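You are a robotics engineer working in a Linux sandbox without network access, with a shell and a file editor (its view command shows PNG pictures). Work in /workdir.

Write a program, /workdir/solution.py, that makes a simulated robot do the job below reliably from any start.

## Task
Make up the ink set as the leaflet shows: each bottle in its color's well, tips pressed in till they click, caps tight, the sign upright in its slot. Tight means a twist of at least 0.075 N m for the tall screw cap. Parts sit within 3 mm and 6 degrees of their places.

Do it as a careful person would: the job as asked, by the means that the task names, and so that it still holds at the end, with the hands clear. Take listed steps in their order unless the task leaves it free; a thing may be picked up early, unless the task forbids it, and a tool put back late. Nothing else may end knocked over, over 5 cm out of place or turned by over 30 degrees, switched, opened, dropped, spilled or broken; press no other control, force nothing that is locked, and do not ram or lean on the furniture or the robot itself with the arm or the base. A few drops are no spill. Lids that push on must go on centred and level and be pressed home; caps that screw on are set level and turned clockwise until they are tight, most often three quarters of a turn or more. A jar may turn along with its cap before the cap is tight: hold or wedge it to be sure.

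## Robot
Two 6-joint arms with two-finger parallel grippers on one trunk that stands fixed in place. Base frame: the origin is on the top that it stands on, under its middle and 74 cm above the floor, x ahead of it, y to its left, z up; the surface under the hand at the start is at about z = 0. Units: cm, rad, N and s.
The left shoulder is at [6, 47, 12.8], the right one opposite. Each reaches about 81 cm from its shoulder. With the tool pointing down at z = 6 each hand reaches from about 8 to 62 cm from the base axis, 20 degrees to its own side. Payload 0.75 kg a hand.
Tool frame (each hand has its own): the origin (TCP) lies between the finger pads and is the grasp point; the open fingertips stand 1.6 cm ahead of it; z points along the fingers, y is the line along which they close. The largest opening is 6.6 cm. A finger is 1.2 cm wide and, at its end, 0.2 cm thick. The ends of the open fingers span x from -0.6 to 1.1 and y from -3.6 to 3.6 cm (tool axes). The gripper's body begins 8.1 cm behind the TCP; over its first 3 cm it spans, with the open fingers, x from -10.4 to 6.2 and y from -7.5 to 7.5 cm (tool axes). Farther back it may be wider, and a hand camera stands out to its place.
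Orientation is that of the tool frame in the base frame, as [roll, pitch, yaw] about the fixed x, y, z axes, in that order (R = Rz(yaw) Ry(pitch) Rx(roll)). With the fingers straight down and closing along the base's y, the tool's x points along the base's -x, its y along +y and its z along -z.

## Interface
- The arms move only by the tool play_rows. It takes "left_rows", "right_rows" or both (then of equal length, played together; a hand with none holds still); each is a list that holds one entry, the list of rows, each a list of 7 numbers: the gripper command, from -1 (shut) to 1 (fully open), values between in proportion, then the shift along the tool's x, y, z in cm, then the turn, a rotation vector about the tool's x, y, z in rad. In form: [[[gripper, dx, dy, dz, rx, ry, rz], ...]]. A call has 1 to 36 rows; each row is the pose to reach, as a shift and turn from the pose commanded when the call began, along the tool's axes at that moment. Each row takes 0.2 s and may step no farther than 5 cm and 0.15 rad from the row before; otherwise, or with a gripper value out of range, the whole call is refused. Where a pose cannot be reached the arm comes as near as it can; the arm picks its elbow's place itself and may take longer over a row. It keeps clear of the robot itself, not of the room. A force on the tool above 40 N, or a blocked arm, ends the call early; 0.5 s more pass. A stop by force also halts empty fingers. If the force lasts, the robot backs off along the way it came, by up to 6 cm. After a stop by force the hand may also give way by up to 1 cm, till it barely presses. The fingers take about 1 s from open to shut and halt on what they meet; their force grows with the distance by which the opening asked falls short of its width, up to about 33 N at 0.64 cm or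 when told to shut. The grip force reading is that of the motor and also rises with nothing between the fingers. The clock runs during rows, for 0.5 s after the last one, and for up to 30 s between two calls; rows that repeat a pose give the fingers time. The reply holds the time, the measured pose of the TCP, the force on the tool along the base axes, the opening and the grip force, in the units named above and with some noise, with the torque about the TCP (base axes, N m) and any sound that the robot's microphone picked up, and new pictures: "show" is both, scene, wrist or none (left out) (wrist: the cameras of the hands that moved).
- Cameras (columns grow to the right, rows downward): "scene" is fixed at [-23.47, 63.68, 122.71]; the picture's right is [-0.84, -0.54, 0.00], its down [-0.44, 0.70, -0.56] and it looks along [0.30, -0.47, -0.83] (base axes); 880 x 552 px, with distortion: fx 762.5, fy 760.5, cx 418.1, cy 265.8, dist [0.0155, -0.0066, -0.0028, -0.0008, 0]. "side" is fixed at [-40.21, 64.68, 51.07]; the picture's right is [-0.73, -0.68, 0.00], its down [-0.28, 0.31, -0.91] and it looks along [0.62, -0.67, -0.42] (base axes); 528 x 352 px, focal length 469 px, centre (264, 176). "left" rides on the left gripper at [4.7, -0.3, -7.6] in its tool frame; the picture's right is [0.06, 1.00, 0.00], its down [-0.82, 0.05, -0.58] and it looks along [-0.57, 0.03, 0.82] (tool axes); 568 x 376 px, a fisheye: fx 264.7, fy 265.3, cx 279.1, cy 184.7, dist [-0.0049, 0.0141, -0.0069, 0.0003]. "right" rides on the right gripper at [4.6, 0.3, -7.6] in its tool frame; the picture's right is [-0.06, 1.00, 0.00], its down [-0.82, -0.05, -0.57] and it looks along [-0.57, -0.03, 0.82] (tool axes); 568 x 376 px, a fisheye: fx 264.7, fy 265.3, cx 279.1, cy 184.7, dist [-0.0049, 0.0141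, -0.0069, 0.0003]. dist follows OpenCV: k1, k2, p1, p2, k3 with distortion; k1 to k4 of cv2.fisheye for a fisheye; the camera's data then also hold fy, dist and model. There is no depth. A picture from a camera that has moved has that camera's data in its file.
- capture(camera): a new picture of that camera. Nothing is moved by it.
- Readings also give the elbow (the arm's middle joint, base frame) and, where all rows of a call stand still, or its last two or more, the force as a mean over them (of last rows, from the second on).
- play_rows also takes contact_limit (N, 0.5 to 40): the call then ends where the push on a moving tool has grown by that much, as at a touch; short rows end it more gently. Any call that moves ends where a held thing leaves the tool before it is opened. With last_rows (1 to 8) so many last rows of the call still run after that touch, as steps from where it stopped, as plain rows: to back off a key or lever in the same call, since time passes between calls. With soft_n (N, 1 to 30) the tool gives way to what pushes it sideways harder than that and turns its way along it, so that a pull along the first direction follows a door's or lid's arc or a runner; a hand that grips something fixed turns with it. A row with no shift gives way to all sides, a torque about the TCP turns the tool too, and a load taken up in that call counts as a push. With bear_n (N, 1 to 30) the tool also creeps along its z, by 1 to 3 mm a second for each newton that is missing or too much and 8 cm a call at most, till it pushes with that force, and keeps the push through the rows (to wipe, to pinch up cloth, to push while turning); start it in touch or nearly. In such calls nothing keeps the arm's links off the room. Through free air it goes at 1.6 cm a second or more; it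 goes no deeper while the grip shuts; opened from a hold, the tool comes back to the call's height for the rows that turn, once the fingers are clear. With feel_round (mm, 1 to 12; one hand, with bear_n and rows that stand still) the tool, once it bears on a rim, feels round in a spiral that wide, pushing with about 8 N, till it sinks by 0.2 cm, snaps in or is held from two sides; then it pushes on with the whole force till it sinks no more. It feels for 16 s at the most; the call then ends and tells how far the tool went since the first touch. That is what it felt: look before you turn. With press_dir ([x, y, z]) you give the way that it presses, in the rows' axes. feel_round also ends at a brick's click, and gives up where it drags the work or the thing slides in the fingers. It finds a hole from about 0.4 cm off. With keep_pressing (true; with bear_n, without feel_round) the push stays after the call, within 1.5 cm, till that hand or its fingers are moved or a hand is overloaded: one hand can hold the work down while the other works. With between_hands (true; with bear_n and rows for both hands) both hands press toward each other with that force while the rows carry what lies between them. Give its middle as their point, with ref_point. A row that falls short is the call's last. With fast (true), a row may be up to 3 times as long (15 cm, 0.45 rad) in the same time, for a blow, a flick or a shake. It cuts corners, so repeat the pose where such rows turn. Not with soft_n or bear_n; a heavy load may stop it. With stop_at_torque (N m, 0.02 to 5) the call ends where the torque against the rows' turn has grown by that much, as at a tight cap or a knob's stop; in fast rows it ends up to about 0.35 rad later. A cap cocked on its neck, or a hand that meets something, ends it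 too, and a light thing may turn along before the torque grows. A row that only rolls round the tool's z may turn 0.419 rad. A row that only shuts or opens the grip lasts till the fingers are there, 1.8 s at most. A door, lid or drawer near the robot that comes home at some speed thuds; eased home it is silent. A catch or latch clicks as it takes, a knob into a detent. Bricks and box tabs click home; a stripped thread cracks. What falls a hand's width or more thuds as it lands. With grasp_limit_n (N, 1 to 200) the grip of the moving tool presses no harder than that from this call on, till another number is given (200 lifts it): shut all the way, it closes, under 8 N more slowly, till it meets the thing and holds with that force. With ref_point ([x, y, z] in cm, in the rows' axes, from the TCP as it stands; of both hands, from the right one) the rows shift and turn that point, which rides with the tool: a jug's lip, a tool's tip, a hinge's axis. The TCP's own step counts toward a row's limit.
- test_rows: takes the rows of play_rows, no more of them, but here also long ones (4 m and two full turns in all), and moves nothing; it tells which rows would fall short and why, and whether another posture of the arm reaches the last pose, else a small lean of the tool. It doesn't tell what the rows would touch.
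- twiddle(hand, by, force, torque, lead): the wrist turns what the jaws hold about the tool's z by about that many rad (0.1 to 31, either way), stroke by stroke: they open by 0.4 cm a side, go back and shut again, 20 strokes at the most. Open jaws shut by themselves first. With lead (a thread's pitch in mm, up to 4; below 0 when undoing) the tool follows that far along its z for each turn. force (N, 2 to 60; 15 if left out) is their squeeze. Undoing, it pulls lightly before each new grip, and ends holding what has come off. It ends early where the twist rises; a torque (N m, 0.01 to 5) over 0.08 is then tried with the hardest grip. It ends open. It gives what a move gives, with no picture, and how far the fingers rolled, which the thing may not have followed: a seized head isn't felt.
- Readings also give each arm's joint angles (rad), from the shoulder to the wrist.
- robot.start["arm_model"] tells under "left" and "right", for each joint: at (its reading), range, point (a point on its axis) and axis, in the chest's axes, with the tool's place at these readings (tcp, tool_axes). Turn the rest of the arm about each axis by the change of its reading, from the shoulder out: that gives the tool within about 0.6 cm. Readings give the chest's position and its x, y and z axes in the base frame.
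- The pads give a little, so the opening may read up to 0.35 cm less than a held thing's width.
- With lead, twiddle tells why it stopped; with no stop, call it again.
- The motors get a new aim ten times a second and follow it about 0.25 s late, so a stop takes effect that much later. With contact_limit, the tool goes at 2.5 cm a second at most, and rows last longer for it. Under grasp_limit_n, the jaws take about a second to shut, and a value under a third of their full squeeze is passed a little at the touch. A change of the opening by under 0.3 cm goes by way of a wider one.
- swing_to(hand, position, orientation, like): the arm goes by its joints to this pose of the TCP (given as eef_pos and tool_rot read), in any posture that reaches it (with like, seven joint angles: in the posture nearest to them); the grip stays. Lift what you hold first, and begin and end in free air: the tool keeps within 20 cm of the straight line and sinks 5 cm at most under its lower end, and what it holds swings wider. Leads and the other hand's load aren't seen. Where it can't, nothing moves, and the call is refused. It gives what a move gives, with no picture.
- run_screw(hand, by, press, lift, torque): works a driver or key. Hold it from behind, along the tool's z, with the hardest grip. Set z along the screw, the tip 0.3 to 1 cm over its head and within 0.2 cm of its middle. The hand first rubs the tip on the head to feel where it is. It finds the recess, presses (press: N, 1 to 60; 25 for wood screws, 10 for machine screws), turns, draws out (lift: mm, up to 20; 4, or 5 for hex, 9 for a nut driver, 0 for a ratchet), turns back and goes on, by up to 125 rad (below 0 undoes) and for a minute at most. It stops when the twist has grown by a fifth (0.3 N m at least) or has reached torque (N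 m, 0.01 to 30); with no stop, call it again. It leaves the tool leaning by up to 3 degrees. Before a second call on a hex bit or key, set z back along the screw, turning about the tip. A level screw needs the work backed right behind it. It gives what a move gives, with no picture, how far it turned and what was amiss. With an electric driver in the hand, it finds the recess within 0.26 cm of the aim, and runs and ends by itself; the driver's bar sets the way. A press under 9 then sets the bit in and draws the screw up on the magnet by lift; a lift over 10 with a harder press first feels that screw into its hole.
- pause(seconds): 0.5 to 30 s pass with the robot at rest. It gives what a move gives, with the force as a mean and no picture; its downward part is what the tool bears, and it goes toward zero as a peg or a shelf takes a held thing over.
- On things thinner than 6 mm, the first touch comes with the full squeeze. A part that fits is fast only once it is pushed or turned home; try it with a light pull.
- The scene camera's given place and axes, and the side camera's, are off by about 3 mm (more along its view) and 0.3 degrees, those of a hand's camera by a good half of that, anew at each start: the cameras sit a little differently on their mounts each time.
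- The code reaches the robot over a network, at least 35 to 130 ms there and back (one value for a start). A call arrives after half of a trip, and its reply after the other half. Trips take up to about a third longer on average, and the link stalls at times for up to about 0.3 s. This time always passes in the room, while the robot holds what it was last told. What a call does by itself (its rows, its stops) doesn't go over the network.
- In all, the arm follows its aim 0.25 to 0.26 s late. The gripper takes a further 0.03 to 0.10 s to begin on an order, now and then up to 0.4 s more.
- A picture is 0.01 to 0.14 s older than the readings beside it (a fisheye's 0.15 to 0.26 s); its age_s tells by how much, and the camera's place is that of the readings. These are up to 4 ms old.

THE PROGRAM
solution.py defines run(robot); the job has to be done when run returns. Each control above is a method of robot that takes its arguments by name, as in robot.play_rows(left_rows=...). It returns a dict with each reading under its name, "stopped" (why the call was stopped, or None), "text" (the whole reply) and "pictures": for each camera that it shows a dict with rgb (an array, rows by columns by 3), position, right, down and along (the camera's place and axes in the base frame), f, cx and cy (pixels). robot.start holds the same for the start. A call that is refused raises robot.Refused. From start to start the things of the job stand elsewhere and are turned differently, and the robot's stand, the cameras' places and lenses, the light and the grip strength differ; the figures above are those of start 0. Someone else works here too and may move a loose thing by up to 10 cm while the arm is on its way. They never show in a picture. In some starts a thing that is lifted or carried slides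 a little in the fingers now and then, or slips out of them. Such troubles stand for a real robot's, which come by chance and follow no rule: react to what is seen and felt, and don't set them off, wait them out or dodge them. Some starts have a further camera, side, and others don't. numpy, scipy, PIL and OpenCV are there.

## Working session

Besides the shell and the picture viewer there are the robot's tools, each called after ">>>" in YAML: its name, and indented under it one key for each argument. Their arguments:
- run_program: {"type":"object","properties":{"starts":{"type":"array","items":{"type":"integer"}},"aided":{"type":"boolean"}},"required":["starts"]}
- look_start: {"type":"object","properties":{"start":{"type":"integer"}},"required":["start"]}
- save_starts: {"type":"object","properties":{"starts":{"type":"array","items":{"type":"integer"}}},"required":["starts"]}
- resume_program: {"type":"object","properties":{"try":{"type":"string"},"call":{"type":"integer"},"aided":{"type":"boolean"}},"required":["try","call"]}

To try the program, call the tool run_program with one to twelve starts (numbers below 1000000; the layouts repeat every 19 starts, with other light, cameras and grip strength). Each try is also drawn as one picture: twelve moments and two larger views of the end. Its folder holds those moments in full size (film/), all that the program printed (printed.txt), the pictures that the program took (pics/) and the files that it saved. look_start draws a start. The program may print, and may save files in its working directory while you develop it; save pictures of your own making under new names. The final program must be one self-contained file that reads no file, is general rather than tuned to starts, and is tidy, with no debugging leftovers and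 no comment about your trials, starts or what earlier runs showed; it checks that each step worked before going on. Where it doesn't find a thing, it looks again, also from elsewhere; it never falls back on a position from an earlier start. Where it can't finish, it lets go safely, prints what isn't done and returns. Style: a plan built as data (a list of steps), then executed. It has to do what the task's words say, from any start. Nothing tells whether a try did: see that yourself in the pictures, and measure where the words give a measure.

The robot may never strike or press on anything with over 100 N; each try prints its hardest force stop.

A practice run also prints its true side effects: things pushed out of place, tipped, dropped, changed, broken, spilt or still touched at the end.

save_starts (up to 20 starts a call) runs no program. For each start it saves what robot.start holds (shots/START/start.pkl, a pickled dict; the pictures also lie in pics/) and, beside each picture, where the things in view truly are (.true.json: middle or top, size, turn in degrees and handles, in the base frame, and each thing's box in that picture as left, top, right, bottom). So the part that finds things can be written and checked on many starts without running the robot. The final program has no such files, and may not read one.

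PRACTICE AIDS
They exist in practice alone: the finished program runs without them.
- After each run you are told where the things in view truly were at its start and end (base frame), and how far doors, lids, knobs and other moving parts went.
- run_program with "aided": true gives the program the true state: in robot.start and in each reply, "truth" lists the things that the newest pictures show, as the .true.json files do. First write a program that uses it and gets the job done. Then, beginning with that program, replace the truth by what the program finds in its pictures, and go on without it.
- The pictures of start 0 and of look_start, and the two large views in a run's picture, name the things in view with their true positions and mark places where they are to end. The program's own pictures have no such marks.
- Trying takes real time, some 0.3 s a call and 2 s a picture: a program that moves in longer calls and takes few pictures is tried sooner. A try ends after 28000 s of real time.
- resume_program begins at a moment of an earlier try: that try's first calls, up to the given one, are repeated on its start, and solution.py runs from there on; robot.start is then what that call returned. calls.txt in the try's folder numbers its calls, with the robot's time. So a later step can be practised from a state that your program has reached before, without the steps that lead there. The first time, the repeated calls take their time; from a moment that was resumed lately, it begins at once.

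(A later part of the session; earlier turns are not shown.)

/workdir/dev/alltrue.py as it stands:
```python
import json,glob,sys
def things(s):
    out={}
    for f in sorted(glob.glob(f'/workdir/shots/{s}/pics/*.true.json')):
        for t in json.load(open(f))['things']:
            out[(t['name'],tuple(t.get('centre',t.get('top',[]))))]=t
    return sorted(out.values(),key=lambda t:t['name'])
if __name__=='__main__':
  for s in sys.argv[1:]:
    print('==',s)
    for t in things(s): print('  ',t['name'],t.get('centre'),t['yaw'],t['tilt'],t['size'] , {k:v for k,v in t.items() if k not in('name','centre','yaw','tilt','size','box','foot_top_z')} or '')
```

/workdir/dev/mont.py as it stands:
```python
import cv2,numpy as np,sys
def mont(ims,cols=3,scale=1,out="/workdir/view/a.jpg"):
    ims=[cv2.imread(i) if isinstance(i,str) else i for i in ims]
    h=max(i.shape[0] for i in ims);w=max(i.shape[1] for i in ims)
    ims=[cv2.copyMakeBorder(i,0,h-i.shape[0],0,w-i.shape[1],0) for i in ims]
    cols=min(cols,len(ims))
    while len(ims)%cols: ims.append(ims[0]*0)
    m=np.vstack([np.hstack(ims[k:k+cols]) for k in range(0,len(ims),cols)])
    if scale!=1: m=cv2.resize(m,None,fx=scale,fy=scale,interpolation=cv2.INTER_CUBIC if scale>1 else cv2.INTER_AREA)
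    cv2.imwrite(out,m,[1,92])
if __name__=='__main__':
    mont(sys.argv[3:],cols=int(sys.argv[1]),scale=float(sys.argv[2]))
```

```bash
cd /workdir/dev; cat src/p5_*.py; cat tb.sh; cat tr; cat lib.py
```

```text
# ---------------------------------------------------------------------------------------------
# An arm: kinematics, self-calibration, and moves that allow for the joints' friction
# ---------------------------------------------------------------------------------------------

WAIST, SHOULDER, ELBOW, FOREARM, WRIST, ROLL = range(6)
UPPER_ARM, FOREARM_LENGTH, HAND_LENGTH = (5.955, 0, 30.0), 30.0, 19.97
JOINT_LOW = np.array([-1.2, -1.3, 0.31, -2.0, 0.25, -2.9])
JOINT_HIGH = np.array([2.4, 1.25, 2.9, 2.0, 2.18, 2.9])
STIFFNESS = np.array([43, 265, 227, 10.4, 37, 10.4])  # N m per rad
HOME = np.array([0.1, -0.45, 1.9, 0, 1.6, 0])
JOINT = np.eye(6)
FINE_JOINTS = JOINT[[FOREARM, WRIST, SHOULDER]]
WIDEST, EMPTY = 6.6, 0.03  # readings of the opening

# How far the true arm is likely to differ from its readings: the six joints' zeros, the place of its
# foot, the place and turn of its tool, and the sag of shoulder and elbow.
ERROR_SPREAD = np.r_[[0.02, 0.012, 0.012, 0.05, 0.05, 0.04], [0.8, 0.8, 0.4], [0.12] * 3, [0.003] * 3, [0.012] * 2]
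POSE_NOISE = np.r_[[0.04] * 3, [0.002] * 3]

# The hand in the tool frame.  A finger is given by cuts across it: z, x from and to, and y from and to,
# counted from its pad.  Behind the fingers come the rail, the two cameras and the body.
FINGER = np.array([[1.63, -0.2, 0.92, 0, 0.25], [0.9, -0.45, 1.1, 0.03, 0.5], [0, -0.75, 1.35, 0.12, 0.95],
                   [-1, -1.1, 1.6, 0.2, 1.45], [-2, -1.45, 1.9, 0.3, 1.9], [-3, -1.8, 2.2, 0.3, 2.4],
                   [-4, -2.15, 2.5, 0.3, 2.9], [-5, -2.5, 2.8, 0.3, 3.6], [-6.2, -2.6, 2.8, 0.3, 3.6]])
HAND_BLOCKS = [((-2, -7.5, -10), (2.6, 7.5, -7)), ((3.5, -1.4, -9.5), (6.2, 1.4, -7)),
               ((-11.3, -2.5, -13), (-4, 2.5, -8.1)), ((-4, -2.8, -22), (2.2, 2.8, -10))]


def skin(low, high, step=1.4):
    grid = np.array(list(itertools.product(*(np.linspace(a, b, int((b - a) / step) + 2) for a, b in zip(low, high)))))
    return grid[((grid == low) | (grid == high)).any(1)]


HAND_POINTS = np.vstack([skin(*corners) for corners in HAND_BLOCKS])
HAND_CORE = skin((-0.7, -4, -17), (0.7, 4, -4.4), 4)
FINGER_POINTS = np.unique(np.vstack([skin((x0, y0, z), (x1, y1, z), 1.0) for z, x0, x1, y0, y1 in FINGER]), axis=0)


def both_fingers(points, opening):
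    return [(points + Y * opening / 2) * (1, side, 1) for side in (-1, 1)]


class Trouble(Exception):
    """A step has not worked out."""

    attempts_used = 1


class Missing(Trouble):
    """A search of the whole table has not turned a part up."""

    attempts_used = 4


class NoWay(Trouble):
    """A hand cannot get to a place without meeting something."""


class Arm:
    def __init__(self, robot, side):
        self.robot, self.side, self.base = robot, side, np.eye(4)
        self.part = None  # what the hand holds
        self.gripped = self.held = None  # its pose in the tool frame as it was taken, and as last seen
        self.sign = 1 if side == "right" else -1
        self.shoulder = np.add(robot.start["arm_model"][side]["point"][1], robot.start["chest position"])
        self.errors, self.covariance = np.zeros(len(ERROR_SPREAD)), np.diag(ERROR_SPREAD ** 2)
        self.balance = np.ones(3)
        self.asked_opening, self.clicks = WIDEST, 0
        self.note(robot.start)
        self.aim = self.easy_aim()
        self.mount = inverse(self.nominal(self.q)) @ camera_pose(robot.start["pictures"][side])

    # Kinematics

    def links(self, q):
        """Frames of the elbow, the wrist and the tool in the robot's base frame."""
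        elbow = shift(*self.shoulder) @ turn(Z * self.sign * q[WAIST]) @ turn(Y * q[SHOULDER]) @ shift(*UPPER_ARM)
        wrist = elbow @ turn(Y * q[ELBOW]) @ shift(z=FOREARM_LENGTH)
        tool = wrist @ turn(Z * self.sign * q[FOREARM]) @ turn(Y * q[WRIST]) @ turn(Z * self.sign * q[ROLL])
        return elbow, wrist, tool @ shift(z=HAND_LENGTH)

    def nominal(self, q):
        return self.links(q)[2]

    def tool_at(self, q, errors=None):
        """Where the tool truly is in the world at these joint readings."""
        e = self.errors if errors is None else errors
        angles = q + e[:6]
        forearm = np.sin(q[SHOULDER] + q[ELBOW])
        angles[SHOULDER] += e[15] * (np.sin(q[SHOULDER] + 0.2) + 0.6 * forearm - 1)
        angles[ELBOW] += e[16] * (forearm - 1)
        return self.base @ shift(*e[6:9]) @ self.nominal(angles) @ shift(*e[9:12]) @ turn(e[12:15])

    @property
    def tool(self):
        return self.tool_at(self.q)

    @property
    def place(self):
        return apply(self.base, self.shoulder + self.errors[6:9])

    def slopes(self, point):
        """How a point of the tool moves for each rad of each joint."""
        return pose_jacobian(lambda q: self.tool_at(q) @ shift(*point), self.q)[:3]

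    def foot(self):
        return moved(shift(*self.place[:2]), [post(10.5, 0, 1.5), post(7.5, 0, 8), post(5, 0, 15)])

    def limbs(self):
        elbow, wrist, _ = (apply(self.base, frame[:3, 3]) for frame in self.links(self.q))
        return [rod(self.place, elbow, 6), rod(elbow, wrist, 5)]

    def hand(self):
        return [block((-11.5, -7.5, -14), (6.5, 7.5, -6), self.tool), block((-4, -6, -23), (3, 6, 2), self.tool)]

    def nominal_joints(self, pose):
        x, y, z = pose[:3, 3] - HAND_LENGTH * pose[:3, 2] - self.shoulder
        upper, crook = np.linalg.norm(UPPER_ARM), np.arctan2(UPPER_ARM[0], UPPER_ARM[2])
        cosine = (x * x + y * y + z * z - upper ** 2 - FOREARM_LENGTH ** 2) / (2 * upper * FOREARM_LENGTH)
        bend, bearing = np.arccos(np.clip(cosine, -1, 1)), np.arctan2(y, x)
        slope = np.arctan2(np.hypot(x, y), z)
        slope -= np.arctan2(FOREARM_LENGTH * np.sin(bend), upper + FOREARM_LENGTH * np.cos(bend))
        m = (turn(Z * bearing) @ turn(Y * (slope + bend))).T @ pose
        return np.array([self.sign * bearing, slope - crook, bend + crook, self.sign * np.arctan2(m[1, 2], m[0, 2]),
                         np.arccos(np.clip(m[2, 2], -1, 1)), self.sign * np.arctan2(m[2, 1], -m[2, 0])])

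    def joints_for(self, tool, margin=0.0):
        """The joint readings that truly bring the tool to this pose, or None if it is out of reach."""
        q = self.nominal_joints(inverse(self.base @ shift(*self.errors[6:9])) @ tool
                                @ inverse(shift(*self.errors[9:12]) @ turn(self.errors[12:15]))) - self.errors[:6]
        forearm = np.sin(q[SHOULDER] + q[ELBOW])
        q[ELBOW] -= self.errors[16] * (forearm - 1)
        q[SHOULDER] -= self.errors[15] * (np.sin(q[SHOULDER] + 0.2) + 0.6 * forearm - 1)
        inside = (q > JOINT_LOW + margin).all() and (q < JOINT_HIGH - margin).all()
        return q if inside else None

    def reach(self, tool):
        q = self.joints_for(tool)
        if q is None:
            raise NoWay(f"the {self.side} hand does not reach there")
        return q

    def swung(self, q, height):
        """Joint readings with the tool that much higher by the shoulder alone."""
        return q - JOINT[SHOULDER] * height / np.linalg.norm(self.nominal(q)[:2, 3] - self.shoulder[:2])

    def lifted(self, q, height):
        """Joint readings with the tool that much higher: straight up, unless the arm is at full stretch."""
        straight = self.joints_for(raised(self.tool_at(q), height))
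        return straight if straight is not None and min(straight[ELBOW], q[ELBOW]) > 0.5 else self.swung(q, height)

    # Moves

    @staticmethod
    def slack(q):
        """By how much each joint rests beyond its aim after it has moved up, and down, in angle."""
        stretch = np.sin(q[SHOULDER] + 0.2) + np.sin(q[SHOULDER] + q[ELBOW])
        return np.array([[-2.7, 8 * stretch - 10, 1, -3, -4, -3], [2.7, 22 * stretch + 6, 15, 3, 4, 3]]) / 1000

    def note(self, reply):
        """Take in a reply.  The tool's pose is read more finely than the joints, so it refines them."""
        self.reply = reply
        self.clicks += "snap" in str(reply.get("heard"))
        self.opening = reply[f"{self.side}_opening"]
        coarse = np.delete(reply[f"{self.side}_joint angles"], 2)
        pose = shift(*reply[f"{self.side}_eef_pos"])
        pose[:3, :3] = Rotation.from_euler("xyz", reply[f"{self.side}_tool_rot"]).as_matrix()
        weights = np.repeat([1 / 0.008, 1 / 0.0004], 3)
        rows = pose_jacobian(self.nominal, coarse) * weights[:, None]
        miss = twist_between(self.nominal(coarse), pose) * weights
        self.q = coarse + np.linalg.solve(rows.T @ rows + np.eye(6) / 0.001 ** 2, rows.T @ miss)

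    def play(self, aims, rest=0, show=None, **options):
        """Send the motors through these aims.  Tells whether the robot went all the way."""
        steps, last = [], self.aim
        for aim in aims:
            twist = twist_between(self.nominal(last), self.nominal(aim))
            count = max(np.linalg.norm(twist[:3]) / 4.6, np.linalg.norm(twist[3:]) / 0.142)
            if not np.any((aim - last)[:ROLL]):
                count = abs(aim - last)[ROLL] / 0.4
            steps += list(np.linspace(last, aim, int(count) + 2)[1:])
            last = aim
        steps += [last] * rest
        while steps:
            batch, steps = steps[:36], steps[36:]
            origin = inverse(self.nominal(self.aim))
            moves = [origin @ self.nominal(aim) for aim in batch]
            rows = [np.r_[2 * self.asked_opening / WIDEST - 1, move[:3, 3], rotvec(move)].tolist() for move in moves]
            if show and not steps:
                options["show"] = show
            reply = self.robot.play_rows(**{f"{self.side}_rows": [rows]}, **options)
            self.aim = batch[-1]
            self.note(reply)
            if reply["stopped"] or any("out of reach" in key for key in reply):
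                self.aim = self.q
                return False
        return True

    def easy_aim(self):
        """The aim at which the joints stay where they are and push on nothing."""
        return self.q - self.slack(self.q).mean(0)

    def relax(self):
        self.play([self.easy_aim()])

    def aims_for(self, path):
        aims, last, aim = [], self.q, self.aim
        for q in path:
            rising, falling = self.slack(q)
            aim = np.where(q > last + 1e-6, q - rising, np.where(q < last - 1e-6, q - falling, aim))
            aims.append(aim)
            last = q
        return aims

    def follow(self, path, rest=1):
        """Move through these joint readings in free air, and learn from where the joints come to rest."""
        aims = self.aims_for(path)
        driven = aims[-1] != self.aim
        if not self.play(aims, rest):
            raise NoWay(f"the {self.side} arm was stopped on its way")
        miss = self.q - path[-1]
        TRACE("  follow", self.side, len(path), miss * 1000, twist_between(self.tool_at(path[-1]), self.tool)[:3] * 10)
        self.aim = self.aim + driven * (miss - 0.6 * np.clip(miss, -0.006, 0.006))

    def rise(self, height):
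        self.follow(self.line_to(self.lifted(self.q, height), step=1.5))

    def settle(self, goal, point, within, leeway=0.1):
        """Come down to a pose from a little above it, so that this point of the tool is in its place.

        The shoulder lowers it and the hand's joints, which move most finely, line it up.  Friction keeps
        the other joints where they are.
        """
        for attempt in range(12):
            miss = twist_between(self.tool @ shift(*point), goal @ shift(*point))
            slopes = self.slopes(point) @ FINE_JOINTS.T
            height, sideways = -miss[2], np.linalg.norm(miss[:3] - slopes[:, 2] * miss[2] / slopes[2, 2])
            astray = sideways > within * (1 + attempt / 12)
            TRACE("  settle", miss * np.repeat([10, 57], 3), round(sideways * 10, 1))
            if attempt < 3 and (sideways > 0.45 or np.linalg.norm(miss[3:]) > 0.04 or height < -2 * leeway):
                self.follow(self.line_to(self.swung(self.reach(goal), max(height, 0.4)), step=0.7))
            elif astray or height > leeway:
                change = np.linalg.solve(slopes, miss[:3])[:2]
                change *= astray * (np.abs(change) * np.linalg.norm(slopes[:, :2], axis=0) > within / 2)
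                drop = min(0.8 * height, max(0.3, 0.45 * height)) * (height > leeway)
                self.follow([self.swung(self.q + change @ FINE_JOINTS[:2], -drop)])
            else:
                break

    def push(self, point, depth, force):
        """Take a point of the tool straight down until it has sunk that deep, bears with that force, or clicks."""
        start, top, clicks, slopes = self.q, self.tool[2, 3], self.clicks, self.slopes(point)
        way = np.linalg.solve(slopes @ FINE_JOINTS.T, -Z) @ FINE_JOINTS  # rad for each cm
        give = -slopes[2] / 100 / STIFFNESS  # rad of aim for each newton
        origin = np.where(JOINT[SHOULDER], self.aims_for([start + way / 100])[0], self.easy_aim())
        bearing = sunk = 0.0
        for down in itertools.count(0.3, 0.4):
            steering = way * sunk + 0.6 * (start + way * sunk - self.q) + (bearing + 1) * give
            went = self.play([origin + np.where(JOINT[SHOULDER], way * down, steering)])
            bearing, sunk = max((start + way * down - self.q)[SHOULDER] / give[SHOULDER], 0), top - self.tool[2, 3]
            TRACE("  push", round(sunk, 2), "N", round(bearing, 1), (self.q - start) * 1000, (apply(self.tool, point) - apply(self.tool_at(start), point))[:2] * 10, self.reply[self.side + "_wrist_force"], self.opening)
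            if not went or sunk > depth or bearing > force or self.clicks > clicks:
                break

    def nudge(self, point, way):
        """Press a point of the tool sideways, as softly as the hand's joints do when they fall that far short."""
        change = np.linalg.solve(self.slopes(point) @ FINE_JOINTS.T, way)[:2]
        self.play(self.aims_for([self.q + change @ FINE_JOINTS[:2]]), rest=2)

    def line_to(self, goal, start=None, step=3.0):
        """Joint readings along the joints' straight way to a goal."""
        start = self.q if start is None else start
        poses = [self.nominal(q) for q in np.linspace(start, goal, 5)]
        twists = np.array([twist_between(*pair) for pair in zip(poses, poses[1:])])
        length = (np.linalg.norm(twists.reshape(-1, 2, 3), axis=2) / (step, 0.135)).max()
        return list(np.linspace(start, goal, int(4 * length) + 2)[1:])

    def set_jaws(self, opening, **options):
        self.asked_opening = float(np.clip(opening, 0, WIDEST))
        return self.play([self.aim], **options)

    # The hand's camera

    def calibrate_mount(self, picture):
        """Find how the camera sits on its mount from where the empty fingers show."""
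        view = View(picture, self.mount, self.balance)
        fit = fit_bodies([view], [Body(finger_edges(self.opening), np.eye(4), np.eye(6)[:, :3] * 0.17)], np.zeros(3))
        if fit.share > 0.5:
            self.mount = inverse(fit.poses[0]) @ self.mount

    def view(self, picture, solids, board, others, slip):
        """Place a picture by the station in it, which refines the arm's calibration.  Gives it and the tray's pose."""
        slopes = pose_jacobian(lambda errors: self.tool_at(self.q, errors) @ self.mount, self.errors)
        doubt = slopes @ self.covariance @ slopes.T + np.diag(POSE_NOISE ** 2)
        expected = self.tool @ self.mount
        view = View(picture, expected, self.balance, solids)
        for outline in both_fingers(np.vstack([FINGER_OUTLINE, FINGER_ROOT]), self.opening):
            view.cover(apply(self.tool, outline))
        is_first = np.trace(doubt[3:, 3:]) > 0.03 ** 2
        if is_first:
            angles = np.radians(np.arange(-12, 12.1, 1.0))
            guesses = np.array([nudged(self.tool, np.r_[0, 0, 0, spin]) @ inverse(self.tool)
                                for spin in itertools.product(angles, angles, angles[::2])])
            view.pose = inverse(best_well_match(view, guesses)[0]) @ expected
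            self.balance = self.balance * view.whiten()
        fit, tray = place_view(view, board, view.eye, np.linalg.cholesky(doubt), others, slip)
        if is_first and (fit.share < 0.4 or fit.found < 120):
            raise Trouble(f"the {self.side} camera does not show the tray")
        gain = self.covariance @ slopes.T @ np.linalg.inv(doubt)
        self.errors = self.errors + gain @ twist_between(expected, view.pose)
        self.covariance = self.covariance - gain @ (doubt - fit.covariance) @ gain.T
        TRACE("  view", self.side, fit.found, round(fit.share, 2), twist_between(self.tool, view.pose @ inverse(self.mount)) * np.repeat([1, 57], 3), twist_between(expected, view.pose) * np.repeat([1, 57], 3))
        return view, tray


tb () 
{ 
    grep -v 'follow\|settle\| view \|push' ../runs/$1/trace.txt | grep -B$3 -A${4:-0} -m${5:-1} "TROUBLE.*$2" | sed -E 's/ +/ /g; s/\[ /[/g; s/ \]/]/g; s/np.float64//g' | cut -c1-${W:-190};
    echo
}
#!/bin/bash
# tr run from to [exclude regex]
awk -F'[[ ]' -v a=$2 -v b=$3 '$2>=a && $2<=b' /workdir/runs/$1/trace.txt | grep -Ev "${4:-follow|settle| view }" | sed -E 's/ +/ /g; s/\[ /[/g; s/ \]/]/g' | cut -c1-${W:-170}
import glob,pickle,sys,os,time
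os.system('rm -f /workdir/view/[ab].jpg')
for f in sorted(glob.glob('/workdir/dev/src/p*.py')): exec(compile(open(f).read(),f,'exec'))
from mont import mont
from alltrue import things
np.set_printoptions(precision=3,suppress=True,linewidth=200)
def start(s): return pickle.load(open(f'/workdir/shots/{s}/start.pkl','rb'))
TRACE=print
def log(run):
    f=open(glob.glob(f'/workdir/runs/{run}*/log.pkl')[0],'rb');out=[]
    while True:
        try: out.append(pickle.load(f))
        except Exception: return out
def rect(v,origin,u,w,ur,wr,res,grid=1,gain=1.):
    a,b=np.meshgrid(np.arange(*ur,res),np.arange(wr[1],wr[0],-res));P=np.array(origin)+a[...,None]*u+b[...,None]*w
    im=np.ascontiguousarray(np.clip(sample(v.image,v.project(P))*gain,0,255).astype(np.uint8)[...,::-1])
    for x in np.arange(np.ceil(ur[0]/grid)*grid,ur[1],grid):
        for y in np.arange(np.ceil(wr[0]/grid)*grid,wr[1],grid): cv2.circle(im,(int(round((x-ur[0])/res)),int(round((wr[1]-y)/res))),2 if x==0 or y==0 else 1,(0,255,0),-1)
    return im
def draw(v,items,zoom=4,size=110,gain=1.,centre=None):
    """crop round the first item, with model edges"""
    P=[]
    for model,pose in items:
        P+=[v.project(apply(pose,e.points)) for e in model(apply(inverse(pose),v.eye))]
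    c=(np.vstack(P).max(0)+np.vstack(P).min(0))/2 if centre is None else v.project(centre)
    g=np.stack(np.meshgrid(*[np.arange(size*zoom)/zoom-size/2]*2),-1)+c
    im=np.ascontiguousarray(np.clip(sample(v.image,g)*gain+(sample(v.free,g)<.9)[...,None]*np.array([0,0,60]),0,255).astype(np.uint8)[...,::-1])
    for k,Q in enumerate(P):
        for p in (Q-c+size/2)*zoom: cv2.circle(im,tuple(int(round(x)) for x in p),1,[(0,255,0),(0,0,255),(255,255,0),(255,0,255)][k%4],-1)
    return im
def scatter(x,y,c=None,title='',xr=None,yr=None,size=(420,300),line=False):
    W,H=size;im=np.full((H,W,3),255,np.uint8);x=np.asarray(x,float);y=np.asarray(y,float)
    xr=xr or (x.min(),x.max()+1e-9);yr=yr or (y.min(),y.max()+1e-9)
    P=lambda a,b:(int(35+(a-xr[0])/(xr[1]-xr[0])*(W-45)),int(H-20-(b-yr[0])/(yr[1]-yr[0])*(H-35)))
    def ticks(r):
        s=10**np.floor(np.log10((r[1]-r[0])/4));s*=[m for m in(1,2,5,10) if (r[1]-r[0])/(s*m)<9][0];return np.arange(np.ceil(r[0]/s)*s,r[1]+1e-9,s)
    for t in ticks(xr): cv2.line(im,P(t,yr[0]),P(t,yr[1]),(225,)*3);cv2.putText(im,f'{round(t,6):g}',(P(t,0)[0]-10,H-5),0,.35,(0,0,0))
    for t in ticks(yr): cv2.line(im,P(xr[0],t),P(xr[1],t),(225,)*3);cv2.putText(im,f'{round(t,6):g}',(2,P(0,t)[1]+4),0,.35,(0,0,0))
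    C=[(255,0,0),(0,0,255),(0,160,0),(0,0,0),(200,0,200),(0,160,220),(160,160,0)]
    for i,(a,b) in enumerate(zip(x,y)): cv2.circle(im,P(np.clip(a,*xr),np.clip(b,*yr)),2,C[0 if c is None else int(c[i])%7],-1)
    cv2.putText(im,title,(40,12),0,.45,(0,0,0));return im

def _all(f):
    f=open(f,'rb')
    while True:
        try: yield pickle.load(f)
        except Exception: return
@functools.lru_cache(3)
def pics(run):
    return {p.get('call',i):p for i,(n,kw,r) in enumerate(_all(f'/workdir/runs/{run}/log.pkl')) for p in (r.get('pictures') or {}).values()}
def make_part(name):
    c=name.split()[0]
    if c in COLOURS: return Part(name,BOTTLE,bottle_edges(COLOURS[c]),bottle_contrast(COLOURS[c]),.5)
    return {'tip':Part(name,TIP,tip_edges,tip_contrast,.5),'cap':Part(name,CAP,cap_edges,cap_contrast,.72),'sign':Part(name,SIGN,sign_edges,cap_contrast,.4)}[name]
class K: pass
def kept(run,tag=None,name='',calls=None):
    for t,n,nm,vs,before,after,extra,truth in _all(f'/workdir/runs/{run}/keep.pkl'):
        if (tag and t!=tag) or name not in nm or (calls and n not in calls): continue
        k=K();k.run,k.tag,k.n,k.part,k.before,k.after=run,t,n,make_part(nm),before,after;k.views=[]
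        k.extra=[Solid(*x) for x in extra] if isinstance(extra,list) else extra
        for call,pose,bal,free,sol in vs:
            v=View(pics(run)[call],pose,bal,[Solid(*x) for x in sol]);v.free=np.unpackbits(free)[:v.free.size].reshape(v.free.shape).astype(np.float32);v.call=call;k.views.append(v)
        m=middle_of(k.part.kind,after);k.truths=truth;k.truth=min(truth,key=lambda t:np.linalg.norm(t[0]-m),default=None)
        if k.truth and np.linalg.norm(k.truth[0]-m)>3: k.truth=None
        yield k
def label(im,t): cv2.putText(im,str(t),(4,14),0,.5,(0,255,255),1);return im
def raw(run,*calls): return [label(np.ascontiguousarray(pics(run)[c]['rgb'][...,::-1]),c) for c in calls]
ERROR=KEEP=lambda *a:''

def offset(run):
    s=int(run.split('start')[1])%19
    return np.array([29.4+[0,5,-5,5,5,5,5,-5,5,0,0,-5,5,-5,-5,5,0,-5,0][s],[0,-5,5,5,-5,5,5,0,0,0,5,5,5,5,5,0,5,5,0][s],0])
def quiet():
    global TRACE
    TRACE=lambda *a:None
def loud():
    global TRACE
    TRACE=print
def bench_of(run,upto=10**9):
    """a Bench with the views of a run, and the true parts"""
    quiet();L=_all(f'/workdir/runs/{run}/log.pkl')
    class Rb: start=next(L)[2]
    b=Job(Rb);b.views=[];off=offset(run);b.base=shift(*-off);T=[]
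    for a in b.arms: a.base=b.base;a.calibrate_mount(Rb.start['pictures'][a.side])
    b.fixed=STATION+FIXTURES+WALLS+moved(b.base,MAST)+[x for a in b.arms for x in a.foot()];b.sign.pose=SIGN_IN_HOLDER
    for i,(n,kw,r) in enumerate(L):
        if i>=upto: break
        if 'refused' in r: continue
        if 'left_opening' in r:
            for a in b.arms: a.note(r)
        for t in r.get('truth') or []:
            c=t['centre']-off;T=[x for x in T if not(x[0]==t['name'] and np.linalg.norm(x[1]-c)<1.5)]+[(t['name'],c,t['yaw'],t['tilt'])]
        for name,p in (r.get('pictures') or {}).items():
            if name in('left','right'):
                a=b.arms[name=='right'];o=b.other(a);v,_=a.view(p,a.limbs()+o.limbs()+o.hand(),b.board,b.solids()[len(STATION):],0)
            elif b.views:
                v=View(p,b.base@camera_pose(p),np.ones(3),[x for a in b.arms for x in a.limbs()+a.hand()]);v.whiten()
                place_view(v,b.board,np.zeros(3),np.diag([.8,.8,.5,.006,.006,.01]),b.solids()[len(STATION):])
            else: continue
            v.call=i+1;b.views.append(v)
    return b,[t for t in T if 'sign' not in t[0]]
def part_for(name): return make_part(name.replace('square ','').replace('dropper ','').replace('tall screw ',''))
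def cached_bench(run):
    f=f'/workdir/dev/cache/{run}.pkl'
    if not os.path.exists(f):
        b,T=bench_of(run,35);os.makedirs('/workdir/dev/cache',exist_ok=True)
        pickle.dump(([{k:([tuple(x) for x in v] if k=='solids' else v.astype(np.float16) if k in('image','free') else v) for k,v in V.__dict__.items() if k!='grain'} for V in b.views],T,[(a.errors,a.covariance,a.mount) for a in b.arms]),open(f,'wb'))
    V,T,A=pickle.load(open(f,'rb'));quiet()
    class Rb: start=next(_all(f'/workdir/runs/{run}/log.pkl'))[2]
    b=Job(Rb);b.views=[];b.base=shift(*-offset(run))
    for a,x in zip(b.arms,A): a.base=b.base;a.errors,a.covariance,a.mount=x
    b.fixed=STATION+FIXTURES+WALLS+moved(b.base,MAST)+[x for a in b.arms for x in a.foot()];b.sign.pose=SIGN_IN_HOLDER
    for d in V:
        v=View.__new__(View);v.__dict__.update(d);v.image=v.image.astype(np.float32);v.free=v.free.astype(np.float32);v.solids=[Solid(*x) for x in v.solids];b.views.append(v)
    return b,T
SURVEYS=sorted(x.split('/')[-1] for x in glob.glob('/workdir/runs/02[01]_*'))
every=_all
def job_at(run,call):
    quiet()
    class Rb: start=next(_all(f'/workdir/runs/{run}/log.pkl'))[2]
    job=Job(Rb);st=[x for x in _all(f'/workdir/runs/{run}/states.pkl') if x['n']<=call][-1]
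    job.base=st['base'];job.fixed=[Solid(*x) for x in st['fixed']];job.on_bottle={k:job.parts[i] for k,i in st['on'].items()};job.__dict__.update(st.get('more',{}))
    for a,x in zip(job.arms,st['arms']): a.__dict__.update(x)
    for p,x in zip(job.parts,st['parts']): p.__dict__.update(x)
    job.n=st['n'];return job
```

```bash
cd /workdir/dev; source tb.sh; W=200 tb 041_start116 'cannot be gripped' 6 12 1; W=200 tb 041_start125 'not between' 12 22 1
```

```text
[708 1171s] ! play_rows {'stopped': 'stopped in row 20 (right hand): the torque grew by the amount asked; the commanded pose is now the measured one'}
[708 1171s] twist False 2.787 0.0 [-0.23, 0.16, -0.04] [0.9, 3.2, 2.7] [3.38 -6.89 11.19] 2.29
[709 1172s] ! play_rows {'stopped': 'stopped in row 4 (right hand): the torque grew by the amount asked; the commanded pose is now the measured one'}
[709 1172s] twist False 2.819 0.0 [-0.25, 0.19, 0.05] [2.5, 4.8, 1.8] [3.37 -6.9 11.19] 2.29
[709 1172s] TWISTED True 12.7 [3.37 -6.9 11.19]
[712 1176s] STEP yellow cap tight cpu 113
[712 1176s] TROUBLE the cap cannot be gripped as it seems to lie 
[714 1178s] STEP yellow cap tight cpu 113
[714 1178s] travel right 0 0 1.9 [0.1 -0.45 1.9 0. 1.6 0.]
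[717 1182s] sighting cap [19.6 -23.05 1.25] L False 0.33 3 err[-15. 16.5 0.5] tilt 90/89
[717 1182s] search cap 1 [26. -26. 1.] 0
[717 1182s] travel right 0 0 1.9 [0.52 0.56 1.11 0.04 1.46 2.09]
[719 1187s] travel right 10 3 1.8 [0.72 0.19 1.82 -0.44 0.78 1.]
[721 1193s] sighting cap [21.18 -24.52 1.23] L False 0.75 27 err[0.8 1.8 0.3] tilt 90/89
[721 1193s] search cap 1 [21.18 -24.52 1.23] 1
[721 1193s] travel right 3 3 1.9 [0.28 0.43 1.44 0.55 1.33 -1.82]
[723 1201s] travel right 0 0 1.9 [0.84 0.12 1.91 -0.48 0.82 1.14]
[725 1206s] sighting cap [21.18 -24.53 1.22] L True 0.68 55 err[0.8 1.7 0.2] tilt 90/89
[725 1206s] TROUBLE the cap cannot be gripped as it seems to lie 

[308 494s] inhand yellow bottle ((0.57), '[0.06 -0.02 0.21 -0. -0.26 -0.]') 18 err[0.7 0.3 0.6] tilt 0/0 err[0.6 0.5 0.4] tilt 0/0 
[310 497s] tray [-0. -0.05] sum [0.11 0.16] -0.12
[310 497s] inhand yellow bottle ((0.62), '[-0.07 -0.01 0.24 0. -0.38 -0.]') 18 err[0.1 -0.6 0.9] tilt 1/1 err[0.1 -0.5 0.7] tilt 1/1 
[318 504s] LOWERED yellow bottle [-0.01 0.04 0.] [-0.15 0.26 0.56 0.73 0.56 0.18]
[322 508s] tray [-0.07 0.13] sum [0.05 0.29] 0.12
[322 508s] confirm yellow bottle 0.61 13 [0.09 0.27 -0. 0. 0. -0.3] err[0.3 0.5 0.2] tilt 0/0 
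[322 508s] STEP green tip clicked in cpu 96
[322 508s] PICK tip left tilt 60 cost 4.1 [-14.95 23.62 1.94] L -> [2. 20. 1.2] U
[322 508s] travel left 0 3 1.9 [1.28 -0.04 2.23 0.12 1.49 0.09]
[324 514s] confirm tip 0.27 18 [0.41 -4.54 0.01 -0. 0. -0.36] err? 
[326 516s] confirm tip 0.24 20 [0.16 -0.43 0.01 -0. 0. -3.28] err? 
[332 523s] closed tip 0.0
[333 524s] TROUBLE the tip was not between the fingers 
[336 527s] STEP green tip clicked in cpu 97
[336 527s] travel left 0 0 1.9 [0.1 -0.45 1.9 0. 1.6 0.]
[339 530s] sighting tip [-15.62 25.37 1.95] L False 0.49 6 err?
[339 530s] search tip 1 [-15.62 25.37 1.95] 1
[339 530s] travel left 0 0 1.9 [1.19 -0.93 2.62 0.17 1.25 -0.36]
[341 536s] travel left 0 0 1.9 [0.1 -0.45 1.9 0. 1.6 0.]
[342 539s] travel right 0 0 1.9 [1.51 0.73 0.99 0.1 0.67 -0.07]
[344 548s] sighting tip [-15.24 25.01 0.74] L True 0.4 31 err?
[344 548s] PICK tip left tilt 0 cost 1.75 [-9.48 7.59 2.81] U -> [3.43 7.01 8.72] U
[344 548s] travel right 0 0 1.9 [0.1 -0.45 1.9 0. 1.6 0.]
[345 560s] travel left 0 3 1.9 [1.27 0.08 1.94 0.08 1.13 1.32]
[347 565s] confirm tip 0.66 17 [-0.17 0.03 -0.01 0. 0. 0.] err[-0. 0. 0.] tilt 0/0 
[349 568s] confirm tip 0.67 20 [-0.63 0.23 -0.06 0. 0. -0.04] err[-0.7 0.3 -0.] tilt 0/0 
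[352 571s] closed tip 1.36
[352 571s] slip [-0.29 0.1 0.03 -0.32 0.05 -0.04]
[353 572s] travel left 3 3 1.9 [0.98 0.2 1.53 0.08 1.44 -0.16]
[355 577s] tray [-0.07 0.39] sum [-0.03 0.68] -0.05
[355 577s] inhand tip ((0.61), '[-0.28 -0.04 0.13 -0. -0.08 0.]') 15 err[-0. 0.4 0.1] tilt 0/0 err[0. 0.1 -0.] tilt 0/0 
[357 579s] tray [0.13 -0.61] sum [0.1 0.07] -0.06
[357 579s] inhand tip ((0.6), '[-0.16 -0.06 -0.13 -0.01 0.03 0.]') 15 err[0.4 0.5 0.] tilt 2/2 err[0.4 0.3 0.1] tilt 2/2 
[365 586s] ! play_rows {'heard': 'snap'}
[365 586s] LOWERED tip [-0.02 0.03 0.] [-0.83 0.23 0.06 0.65 0.68 0.24]
```

```bash
cd /workdir/dev; source tb.sh; W=220 tb 041_start124 'not clicked' 24 8 1; W=220 tb 041_start126 'not between' 22 32 1
```

```text
[414 604s] confirm tip 0.68 20 [-0.09 -0.17 -0.1 0. 0. -0.01] err[0.3 0.3 0.1] tilt 0/0 
[418 608s] closed tip 1.34
[418 608s] slip [0.38 0.02 -0.3 0.61 0.31 -0.11]
[419 609s] travel left 0 3 1.9 [1.03 0.54 1.02 -0.09 1.6 -0.14]
[421 613s] tray [-0.01 -0.19] sum [-1.05 0.84] -0.39
[421 613s] inhand tip ((0.53), '[0.24 0.11 0.32 0.01 -0.11 0.]') 15 err[-0.4 -0.3 0.7] tilt 0/1 err[-0.4 0. 0.4] tilt 0/1 
[423 615s] tray [0.15 -0.15] sum [-0.9 0.69] -0.34
[423 615s] inhand tip ((0.6), '[0.27 0.06 0.24 0.01 -0.05 0.]') 15 err[-0.3 0.2 0.6] tilt 2/1 err[-0.4 0.5 0.3] tilt 2/1 
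[433 624s] ! play_rows {'heard': 'snap'}
[433 624s] LOWERED tip [-0.02 0.03 0.] [-0.74 1.16 0.66 0.77 0.53 -0.34]
[436 627s] STEP orange tip clicked in cpu 101
[436 627s] PICK tip right tilt 15 cost 2.3 [16.75 -20.05 2.77] U -> [-3.43 -0.05 8.72] U
[436 627s] travel left 0 0 1.9 [0.1 -0.45 1.9 0. 1.6 0.]
[437 632s] travel right 0 0 1.9 [0.7 0.42 1.49 -0.03 0.95 -0.11]
[439 637s] confirm tip 0.63 18 [0.59 0.69 0.05 0. 0. 0.02] err[1. -0.2 -0.2] tilt 0/0 
[441 639s] confirm tip 0.48 20 [1.26 0.15 0.13 0. 0. 0.05] err[2.3 -0. -0.1] tilt 0/0 
[443 642s] closed tip 1.35
[443 642s] slip [-1.21 -0.01 -0.4 -0.8 0.03 0.77]
[444 643s] travel right 0 3 1.9 [1.24 0.55 1.02 -0.08 1.29 0.07]
[446 647s] tray [-0.46 0.3] sum [-1.35 0.99] -0.16
[446 647s] inhand tip ((0.55), '[0.02 -0.09 -0.12 -0.01 0.02 0.]') 15 err[0.6 2.6 -2.9] tilt 0/1 err[0.7 2.5 -2.8] tilt 0/1 
[448 650s] tray [-0.28 -0.17] sum [-1.63 0.82] -0.24
[448 650s] inhand tip ((0.51), '[0.04 -0.08 -0.15 -0.02 0.04 0.01]') 15 err[-0.2 2.1 -2.4] tilt 1/2 err[-0.1 2. -2.2] tilt 1/2 
[457 657s] LOWERED tip [-0.01 -0.04 0.] [-1.14 -3.38 3.3 -0.68 0.43 0.08]
[460 661s] TROUBLE the tip has not clicked 
[462 662s] STEP orange tip clicked in cpu 102
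[462 662s] above left 0.0 [1.15 0.42 1.32 -0.09 1.42 0.05]
[462 662s] travel right 0 0 1.9 [0.1 -0.45 1.9 0. 1.6 0.]
[463 668s] travel left 0 0 1.9 [1.15 0.41 1.18 -0.09 1.58 0.05]
[465 673s] tray [0.58 -0.27] sum [-1.05 0.55] -0.33
[465 673s] confirm tip 0.28 14 [-0.04 2.05 -0.07 0. 0. 0.32] err? 
[467 675s] tray [0.07 0.16] sum [-0.98 0.71] -0.28
[467 675s] confirm tip 0.2 17 [-1.58 0.85 -0.06 0. 0. -0.02] err? 

[893 1295s] LOWERED cap [-0.05 -0.13 0.] [0.93 -0.71 11.17 -0.08 0.38 -0.59]
[896 1298s] tray [0.06 -0.21] sum [-0.44 -0.57] -0.03
[896 1298s] inhand cap ((0.42), '[1.07 0.04 0.87 -0. -0.04 -0.]') ((0.61), '[0.07 0.08 -4.18 0.02 -8.16 0.01]') 12 err[-0. -0.6 -4.9] tilt 8/8 err[1.2 -0.1 -5.5] tilt 8/8 
[902 1304s] LOWERED cap [0.07 0.03 0.] [0.28 -0.65 6.86 -0.36 0.62 -0.38]
[905 1307s] tray [-0.87 -0.16] sum [-1.31 -0.73] -0.32
[905 1307s] inhand cap ((0.48), '[-1.37 -0.01 -1.1 0. 0.03 0.]') ((0.69), '[-2.31 0.08 -6.28 0.01 -8.04 0.]') 9 err[-0.8 -0.9 -5.4] tilt 1/7 err[-2.2 -1.4 -4.5] tilt 1/7 
[905 1307s] SLID
[921 1324s] LOWERED cap [-0.14 -0.01 0.] [3.89 -0.75 11.03 -0.19 -0.35 -1.02]
[924 1327s] tray [0.79 0.07] sum [-0.53 -0.66] -0.12
[924 1327s] inhand cap ((0.51), '[0.97 -0.01 0.85 0. -0.05 0.]') ((0.65), '[0.14 0.12 -6.48 0.02 -10.87 0.]') 12 err[-1.1 -0.4 -7.6] tilt 8/10 err[-0. 0. -8.1] tilt 8/10 
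[932 1335s] LOWERED cap [0.06 -0.14 0.] [-0.5 -0.77 6.48 0.22 0.18 0.18]
[935 1338s] tray [-0.11 -0.12] sum [-0.64 -0.78] -0.21
[935 1338s] inhand cap ((0.35), '[0.64 0.01 0.38 -0. 0.01 -0.]') ((0.58), '[-3.62 -0.01 2.98 0. -3.12 0.]') 11 err[-1.4 -0.6 -6.9] tilt 1/15 err[-0.7 -0.4 -7.1] tilt 1/15 
[935 1338s] SLID
[948 1351s] LOWERED cap [-0.01 0.11 0.] [0. 0.26 2.41 -0.57 0.58 -0.58]
[951 1355s] above right 0.0 [0.95 0.74 0.8 0.05 1.57 -0.01]
[951 1355s] travel right 0 0 1.9 [0.95 0.79 0.55 0.04 1.78 -2.51]
[953 1357s] tray [-0.58 0.21] sum [-1.21 -0.57] -0.31
[953 1357s] confirm cap -0.06 16 [-0.47 0.11 -0.02 0. 0. -0.02] err? 
[955 1360s] tray [-0.38 0.02] sum [-1.59 -0.55] -0.35
[955 1360s] confirm cap 0.03 20 [-0.59 1.48 -0. 0. 0. -0.05] err? 
[960 1366s] closed cap 0.0
[961 1367s] TROUBLE the cap was not between the fingers 
[964 1370s] STEP purple cap tight cpu 114
[964 1370s] travel right 0 0 1.9 [0.1 -0.45 1.9 0. 1.6 0.]
[965 1377s] travel left 0 0 1.9 [0.71 0.23 1.58 0.74 0.9 -1.09]
[967 1382s] tray [0.65 0.45] sum [-0.94 -0.1] -0.07
[967 1382s] travel left 0 0 1.9 [0.1 -0.45 1.9 0. 1.6 0.]
[968 1386s] travel right 0 0 1.9 [0.64 0.15 1.69 0.79 0.91 -1.27]
[970 1391s] at goal cap 0.05 26 
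[970 1391s] travel right 0 0 1.9 [0.1 -0.45 1.9 0. 1.6 0.]
[973 1395s] sighting cap [15.54 -14.8 2.45] L False 0.36 5 err?
[973 1395s] sighting cap [10.08 -13.01 2.45] L False 0.32 2 err?
[973 1395s] search cap 1 [4. -14. 2.2] 0
[973 1395s] travel right 0 0 1.9 [0.6 0.8 0.76 0.48 1.81 -2.08]
[975 1402s] travel right 0 0 1.9 [0.1 -0.45 1.9 0. 1.6 0.]
[976 1407s] travel left 0 3 1.9 [1.4 0.84 0.76 -0.7 1.41 1.56]
[978 1414s] sighting cap [7.45 -11.39 4.47] L False 0.43 15 err?
[978 1414s] search cap 1 [7.45 -11.39 4.47] 1
[978 1414s] travel left 3 0 1.9 [0.1 -0.45 1.9 0. 1.6 0.]
[979 1422s] travel right 0 0 1.9 [0.46 0.84 0.77 0.76 1.73 -1.84]
[981 1427s] travel right 0 0 1.9 [1.1 0.13 1.95 -0.82 0.62 1.32]
[983 1434s] sighting cap [9.47 -2.69 4.47] L False 0.43 23 err?
[983 1434s] search cap 1 [9.47 -2.69 4.47] 1
[983 1434s] travel right 0 3 1.9 [0.63 0.45 1.46 0.83 0.86 -1.34]
[985 1442s] travel right 0 0 1.9 [0.1 -0.45 1.9 0. 1.6 0.]
[986 1446s] travel left 0 0 1.9 [0.5 0.32 1.63 0.56 0.98 -1.21]
[988 1451s] sighting cap [18.85 -1.13 1.26] L False 0.35 22 err?
[988 1451s] sighting cap [17. -2.9 2.46] L False 0.3 30 err?
[988 1451s] sighting cap [-4.06 -17.78 2.46] L False 0.19 28 err?
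[988 1451s] search cap 1 [-8. -6. 2.2] 0
[988 1451s] travel left 6 6 1.9 [1.16 0.59 1.02 0.04 1.51 -1.88]
[990 1461s] travel left 3 0 1.9 [0.1 -0.45 1.9 0. 1.6 0.]
[991 1467s] travel right 0 0 1.9 [1.45 0.41 1.45 -0.48 1.24 1.62]
[993 1473s] sighting cap [18.85 -1.13 1.26] L False 0.35 22 err?
```

```bash
cd /workdir/dev; grep -n "STEP purple cap" ../runs/041_start126/trace.txt | head -2; W=210 ./tr 041_start126 855 896 'follow| view |settle'
```

```text
1244:[724 1110s] STEP purple cap tight cpu 108
1671:[964 1370s] STEP purple cap tight cpu 114
[855 1256s] push 0.01 N 2.5 [-0.53 0.34 -0.08 0.01 -0.62 0.41] [0.3 -0.03] [3.3, 2.3, 21.4] 2.29
[856 1257s] push 0.03 N 5.8 [-2.23 1.15 -1.32 4.19 -0.25 -0.55] [0.43 0.05] [-1.2, -6.0, 20.3] 2.29
[857 1258s] push 0.05 N 9.3 [-2.18 1.33 -1.04 4.22 -0.37 1.18] [0.37 0.03] [-0.2, -2.9, 24.2] 2.29
[857 1258s] LOWERED cap [0.04 -0.06 0.] [1.52 0.45 14.49 0.98 0.27 -0.82]
[860 1261s] tray [0.63 0.28] sum [-0.3 -0.46] 0.01
[860 1261s] inhand cap (np.float64(0.4), '[0.65 -0.03 0.55 -0.01 -0.04 -0.]') (np.float64(0.74), '[-1.45 0.01 -3.46 0.01 -7.96 0.]') 11 err[-0.4 -0.3 -4.6] tilt 8/5 err[0.3 0.1 -4.9] tilt 8/5 
[860 1261s] SLID
[873 1275s] push 0.01 N 2.4 [-0.07 0.64 -0.67 -0.79 0.37 3.92] [0.21 -0.03] [-2.7, -7.8, 22.1] 2.29
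[874 1275s] push 0.03 N 5.9 [-2.88 0.8 -1.08 5.66 0.58 3.78] [0.33 -0.2] [-2.4, -9.6, 22.5] 2.29
[875 1276s] push 0.05 N 9.5 [-3.67 0.87 -0.64 6.8 -0.34 2.67] [0.51 -0.25] [3.0, -0.9, 28.4] 2.29
[875 1276s] LOWERED cap [-0.06 0.04 0.] [0.68 0.22 11.52 1.05 -0.47 -0.85]
[878 1279s] tray [-0.2 0.11] sum [-0.5 -0.36] -0.08
[878 1279s] inhand cap (np.float64(0.38), '[1.07 -0.01 1.03 -0. -0.08 -0.]') (np.float64(0.66), '[-0.68 0.04 -3.34 0.01 -8.21 0.]') 12 err[-0.6 -0.7 -5.1] tilt 8/7 err[0.7 -0.2 -5.8] tilt 8/7 
[878 1279s] SLID
[891 1293s] push 0.01 N 2.7 [0.31 0.02 0.34 -1.08 -0.48 3.36] [0.06 0.01] [-0.1, -1.8, 25.4] 2.33
[892 1294s] push 0.03 N 5.8 [-2.97 1.02 -1.18 5.29 0.13 3.77] [0.48 -0.15] [1.1, -2.1, 27.4] 2.33
[893 1295s] push 0.04 N 9.4 [-2.72 1.2 -1.17 5.27 -0.01 4.] [0.39 -0.06] [3.1, 0.1, 31.0] 2.33
[893 1295s] LOWERED cap [-0.05 -0.13 0.] [0.93 -0.71 11.17 -0.08 0.38 -0.59]
[896 1298s] tray [0.06 -0.21] sum [-0.44 -0.57] -0.03
[896 1298s] inhand cap (np.float64(0.42), '[1.07 0.04 0.87 -0. -0.04 -0.]') (np.float64(0.61), '[0.07 0.08 -4.18 0.02 -8.16 0.01]') 12 err[-0. -0.6 -4.9] tilt 8/8 err[1.2 -0.1 -5.5] tilt 8/8 
```

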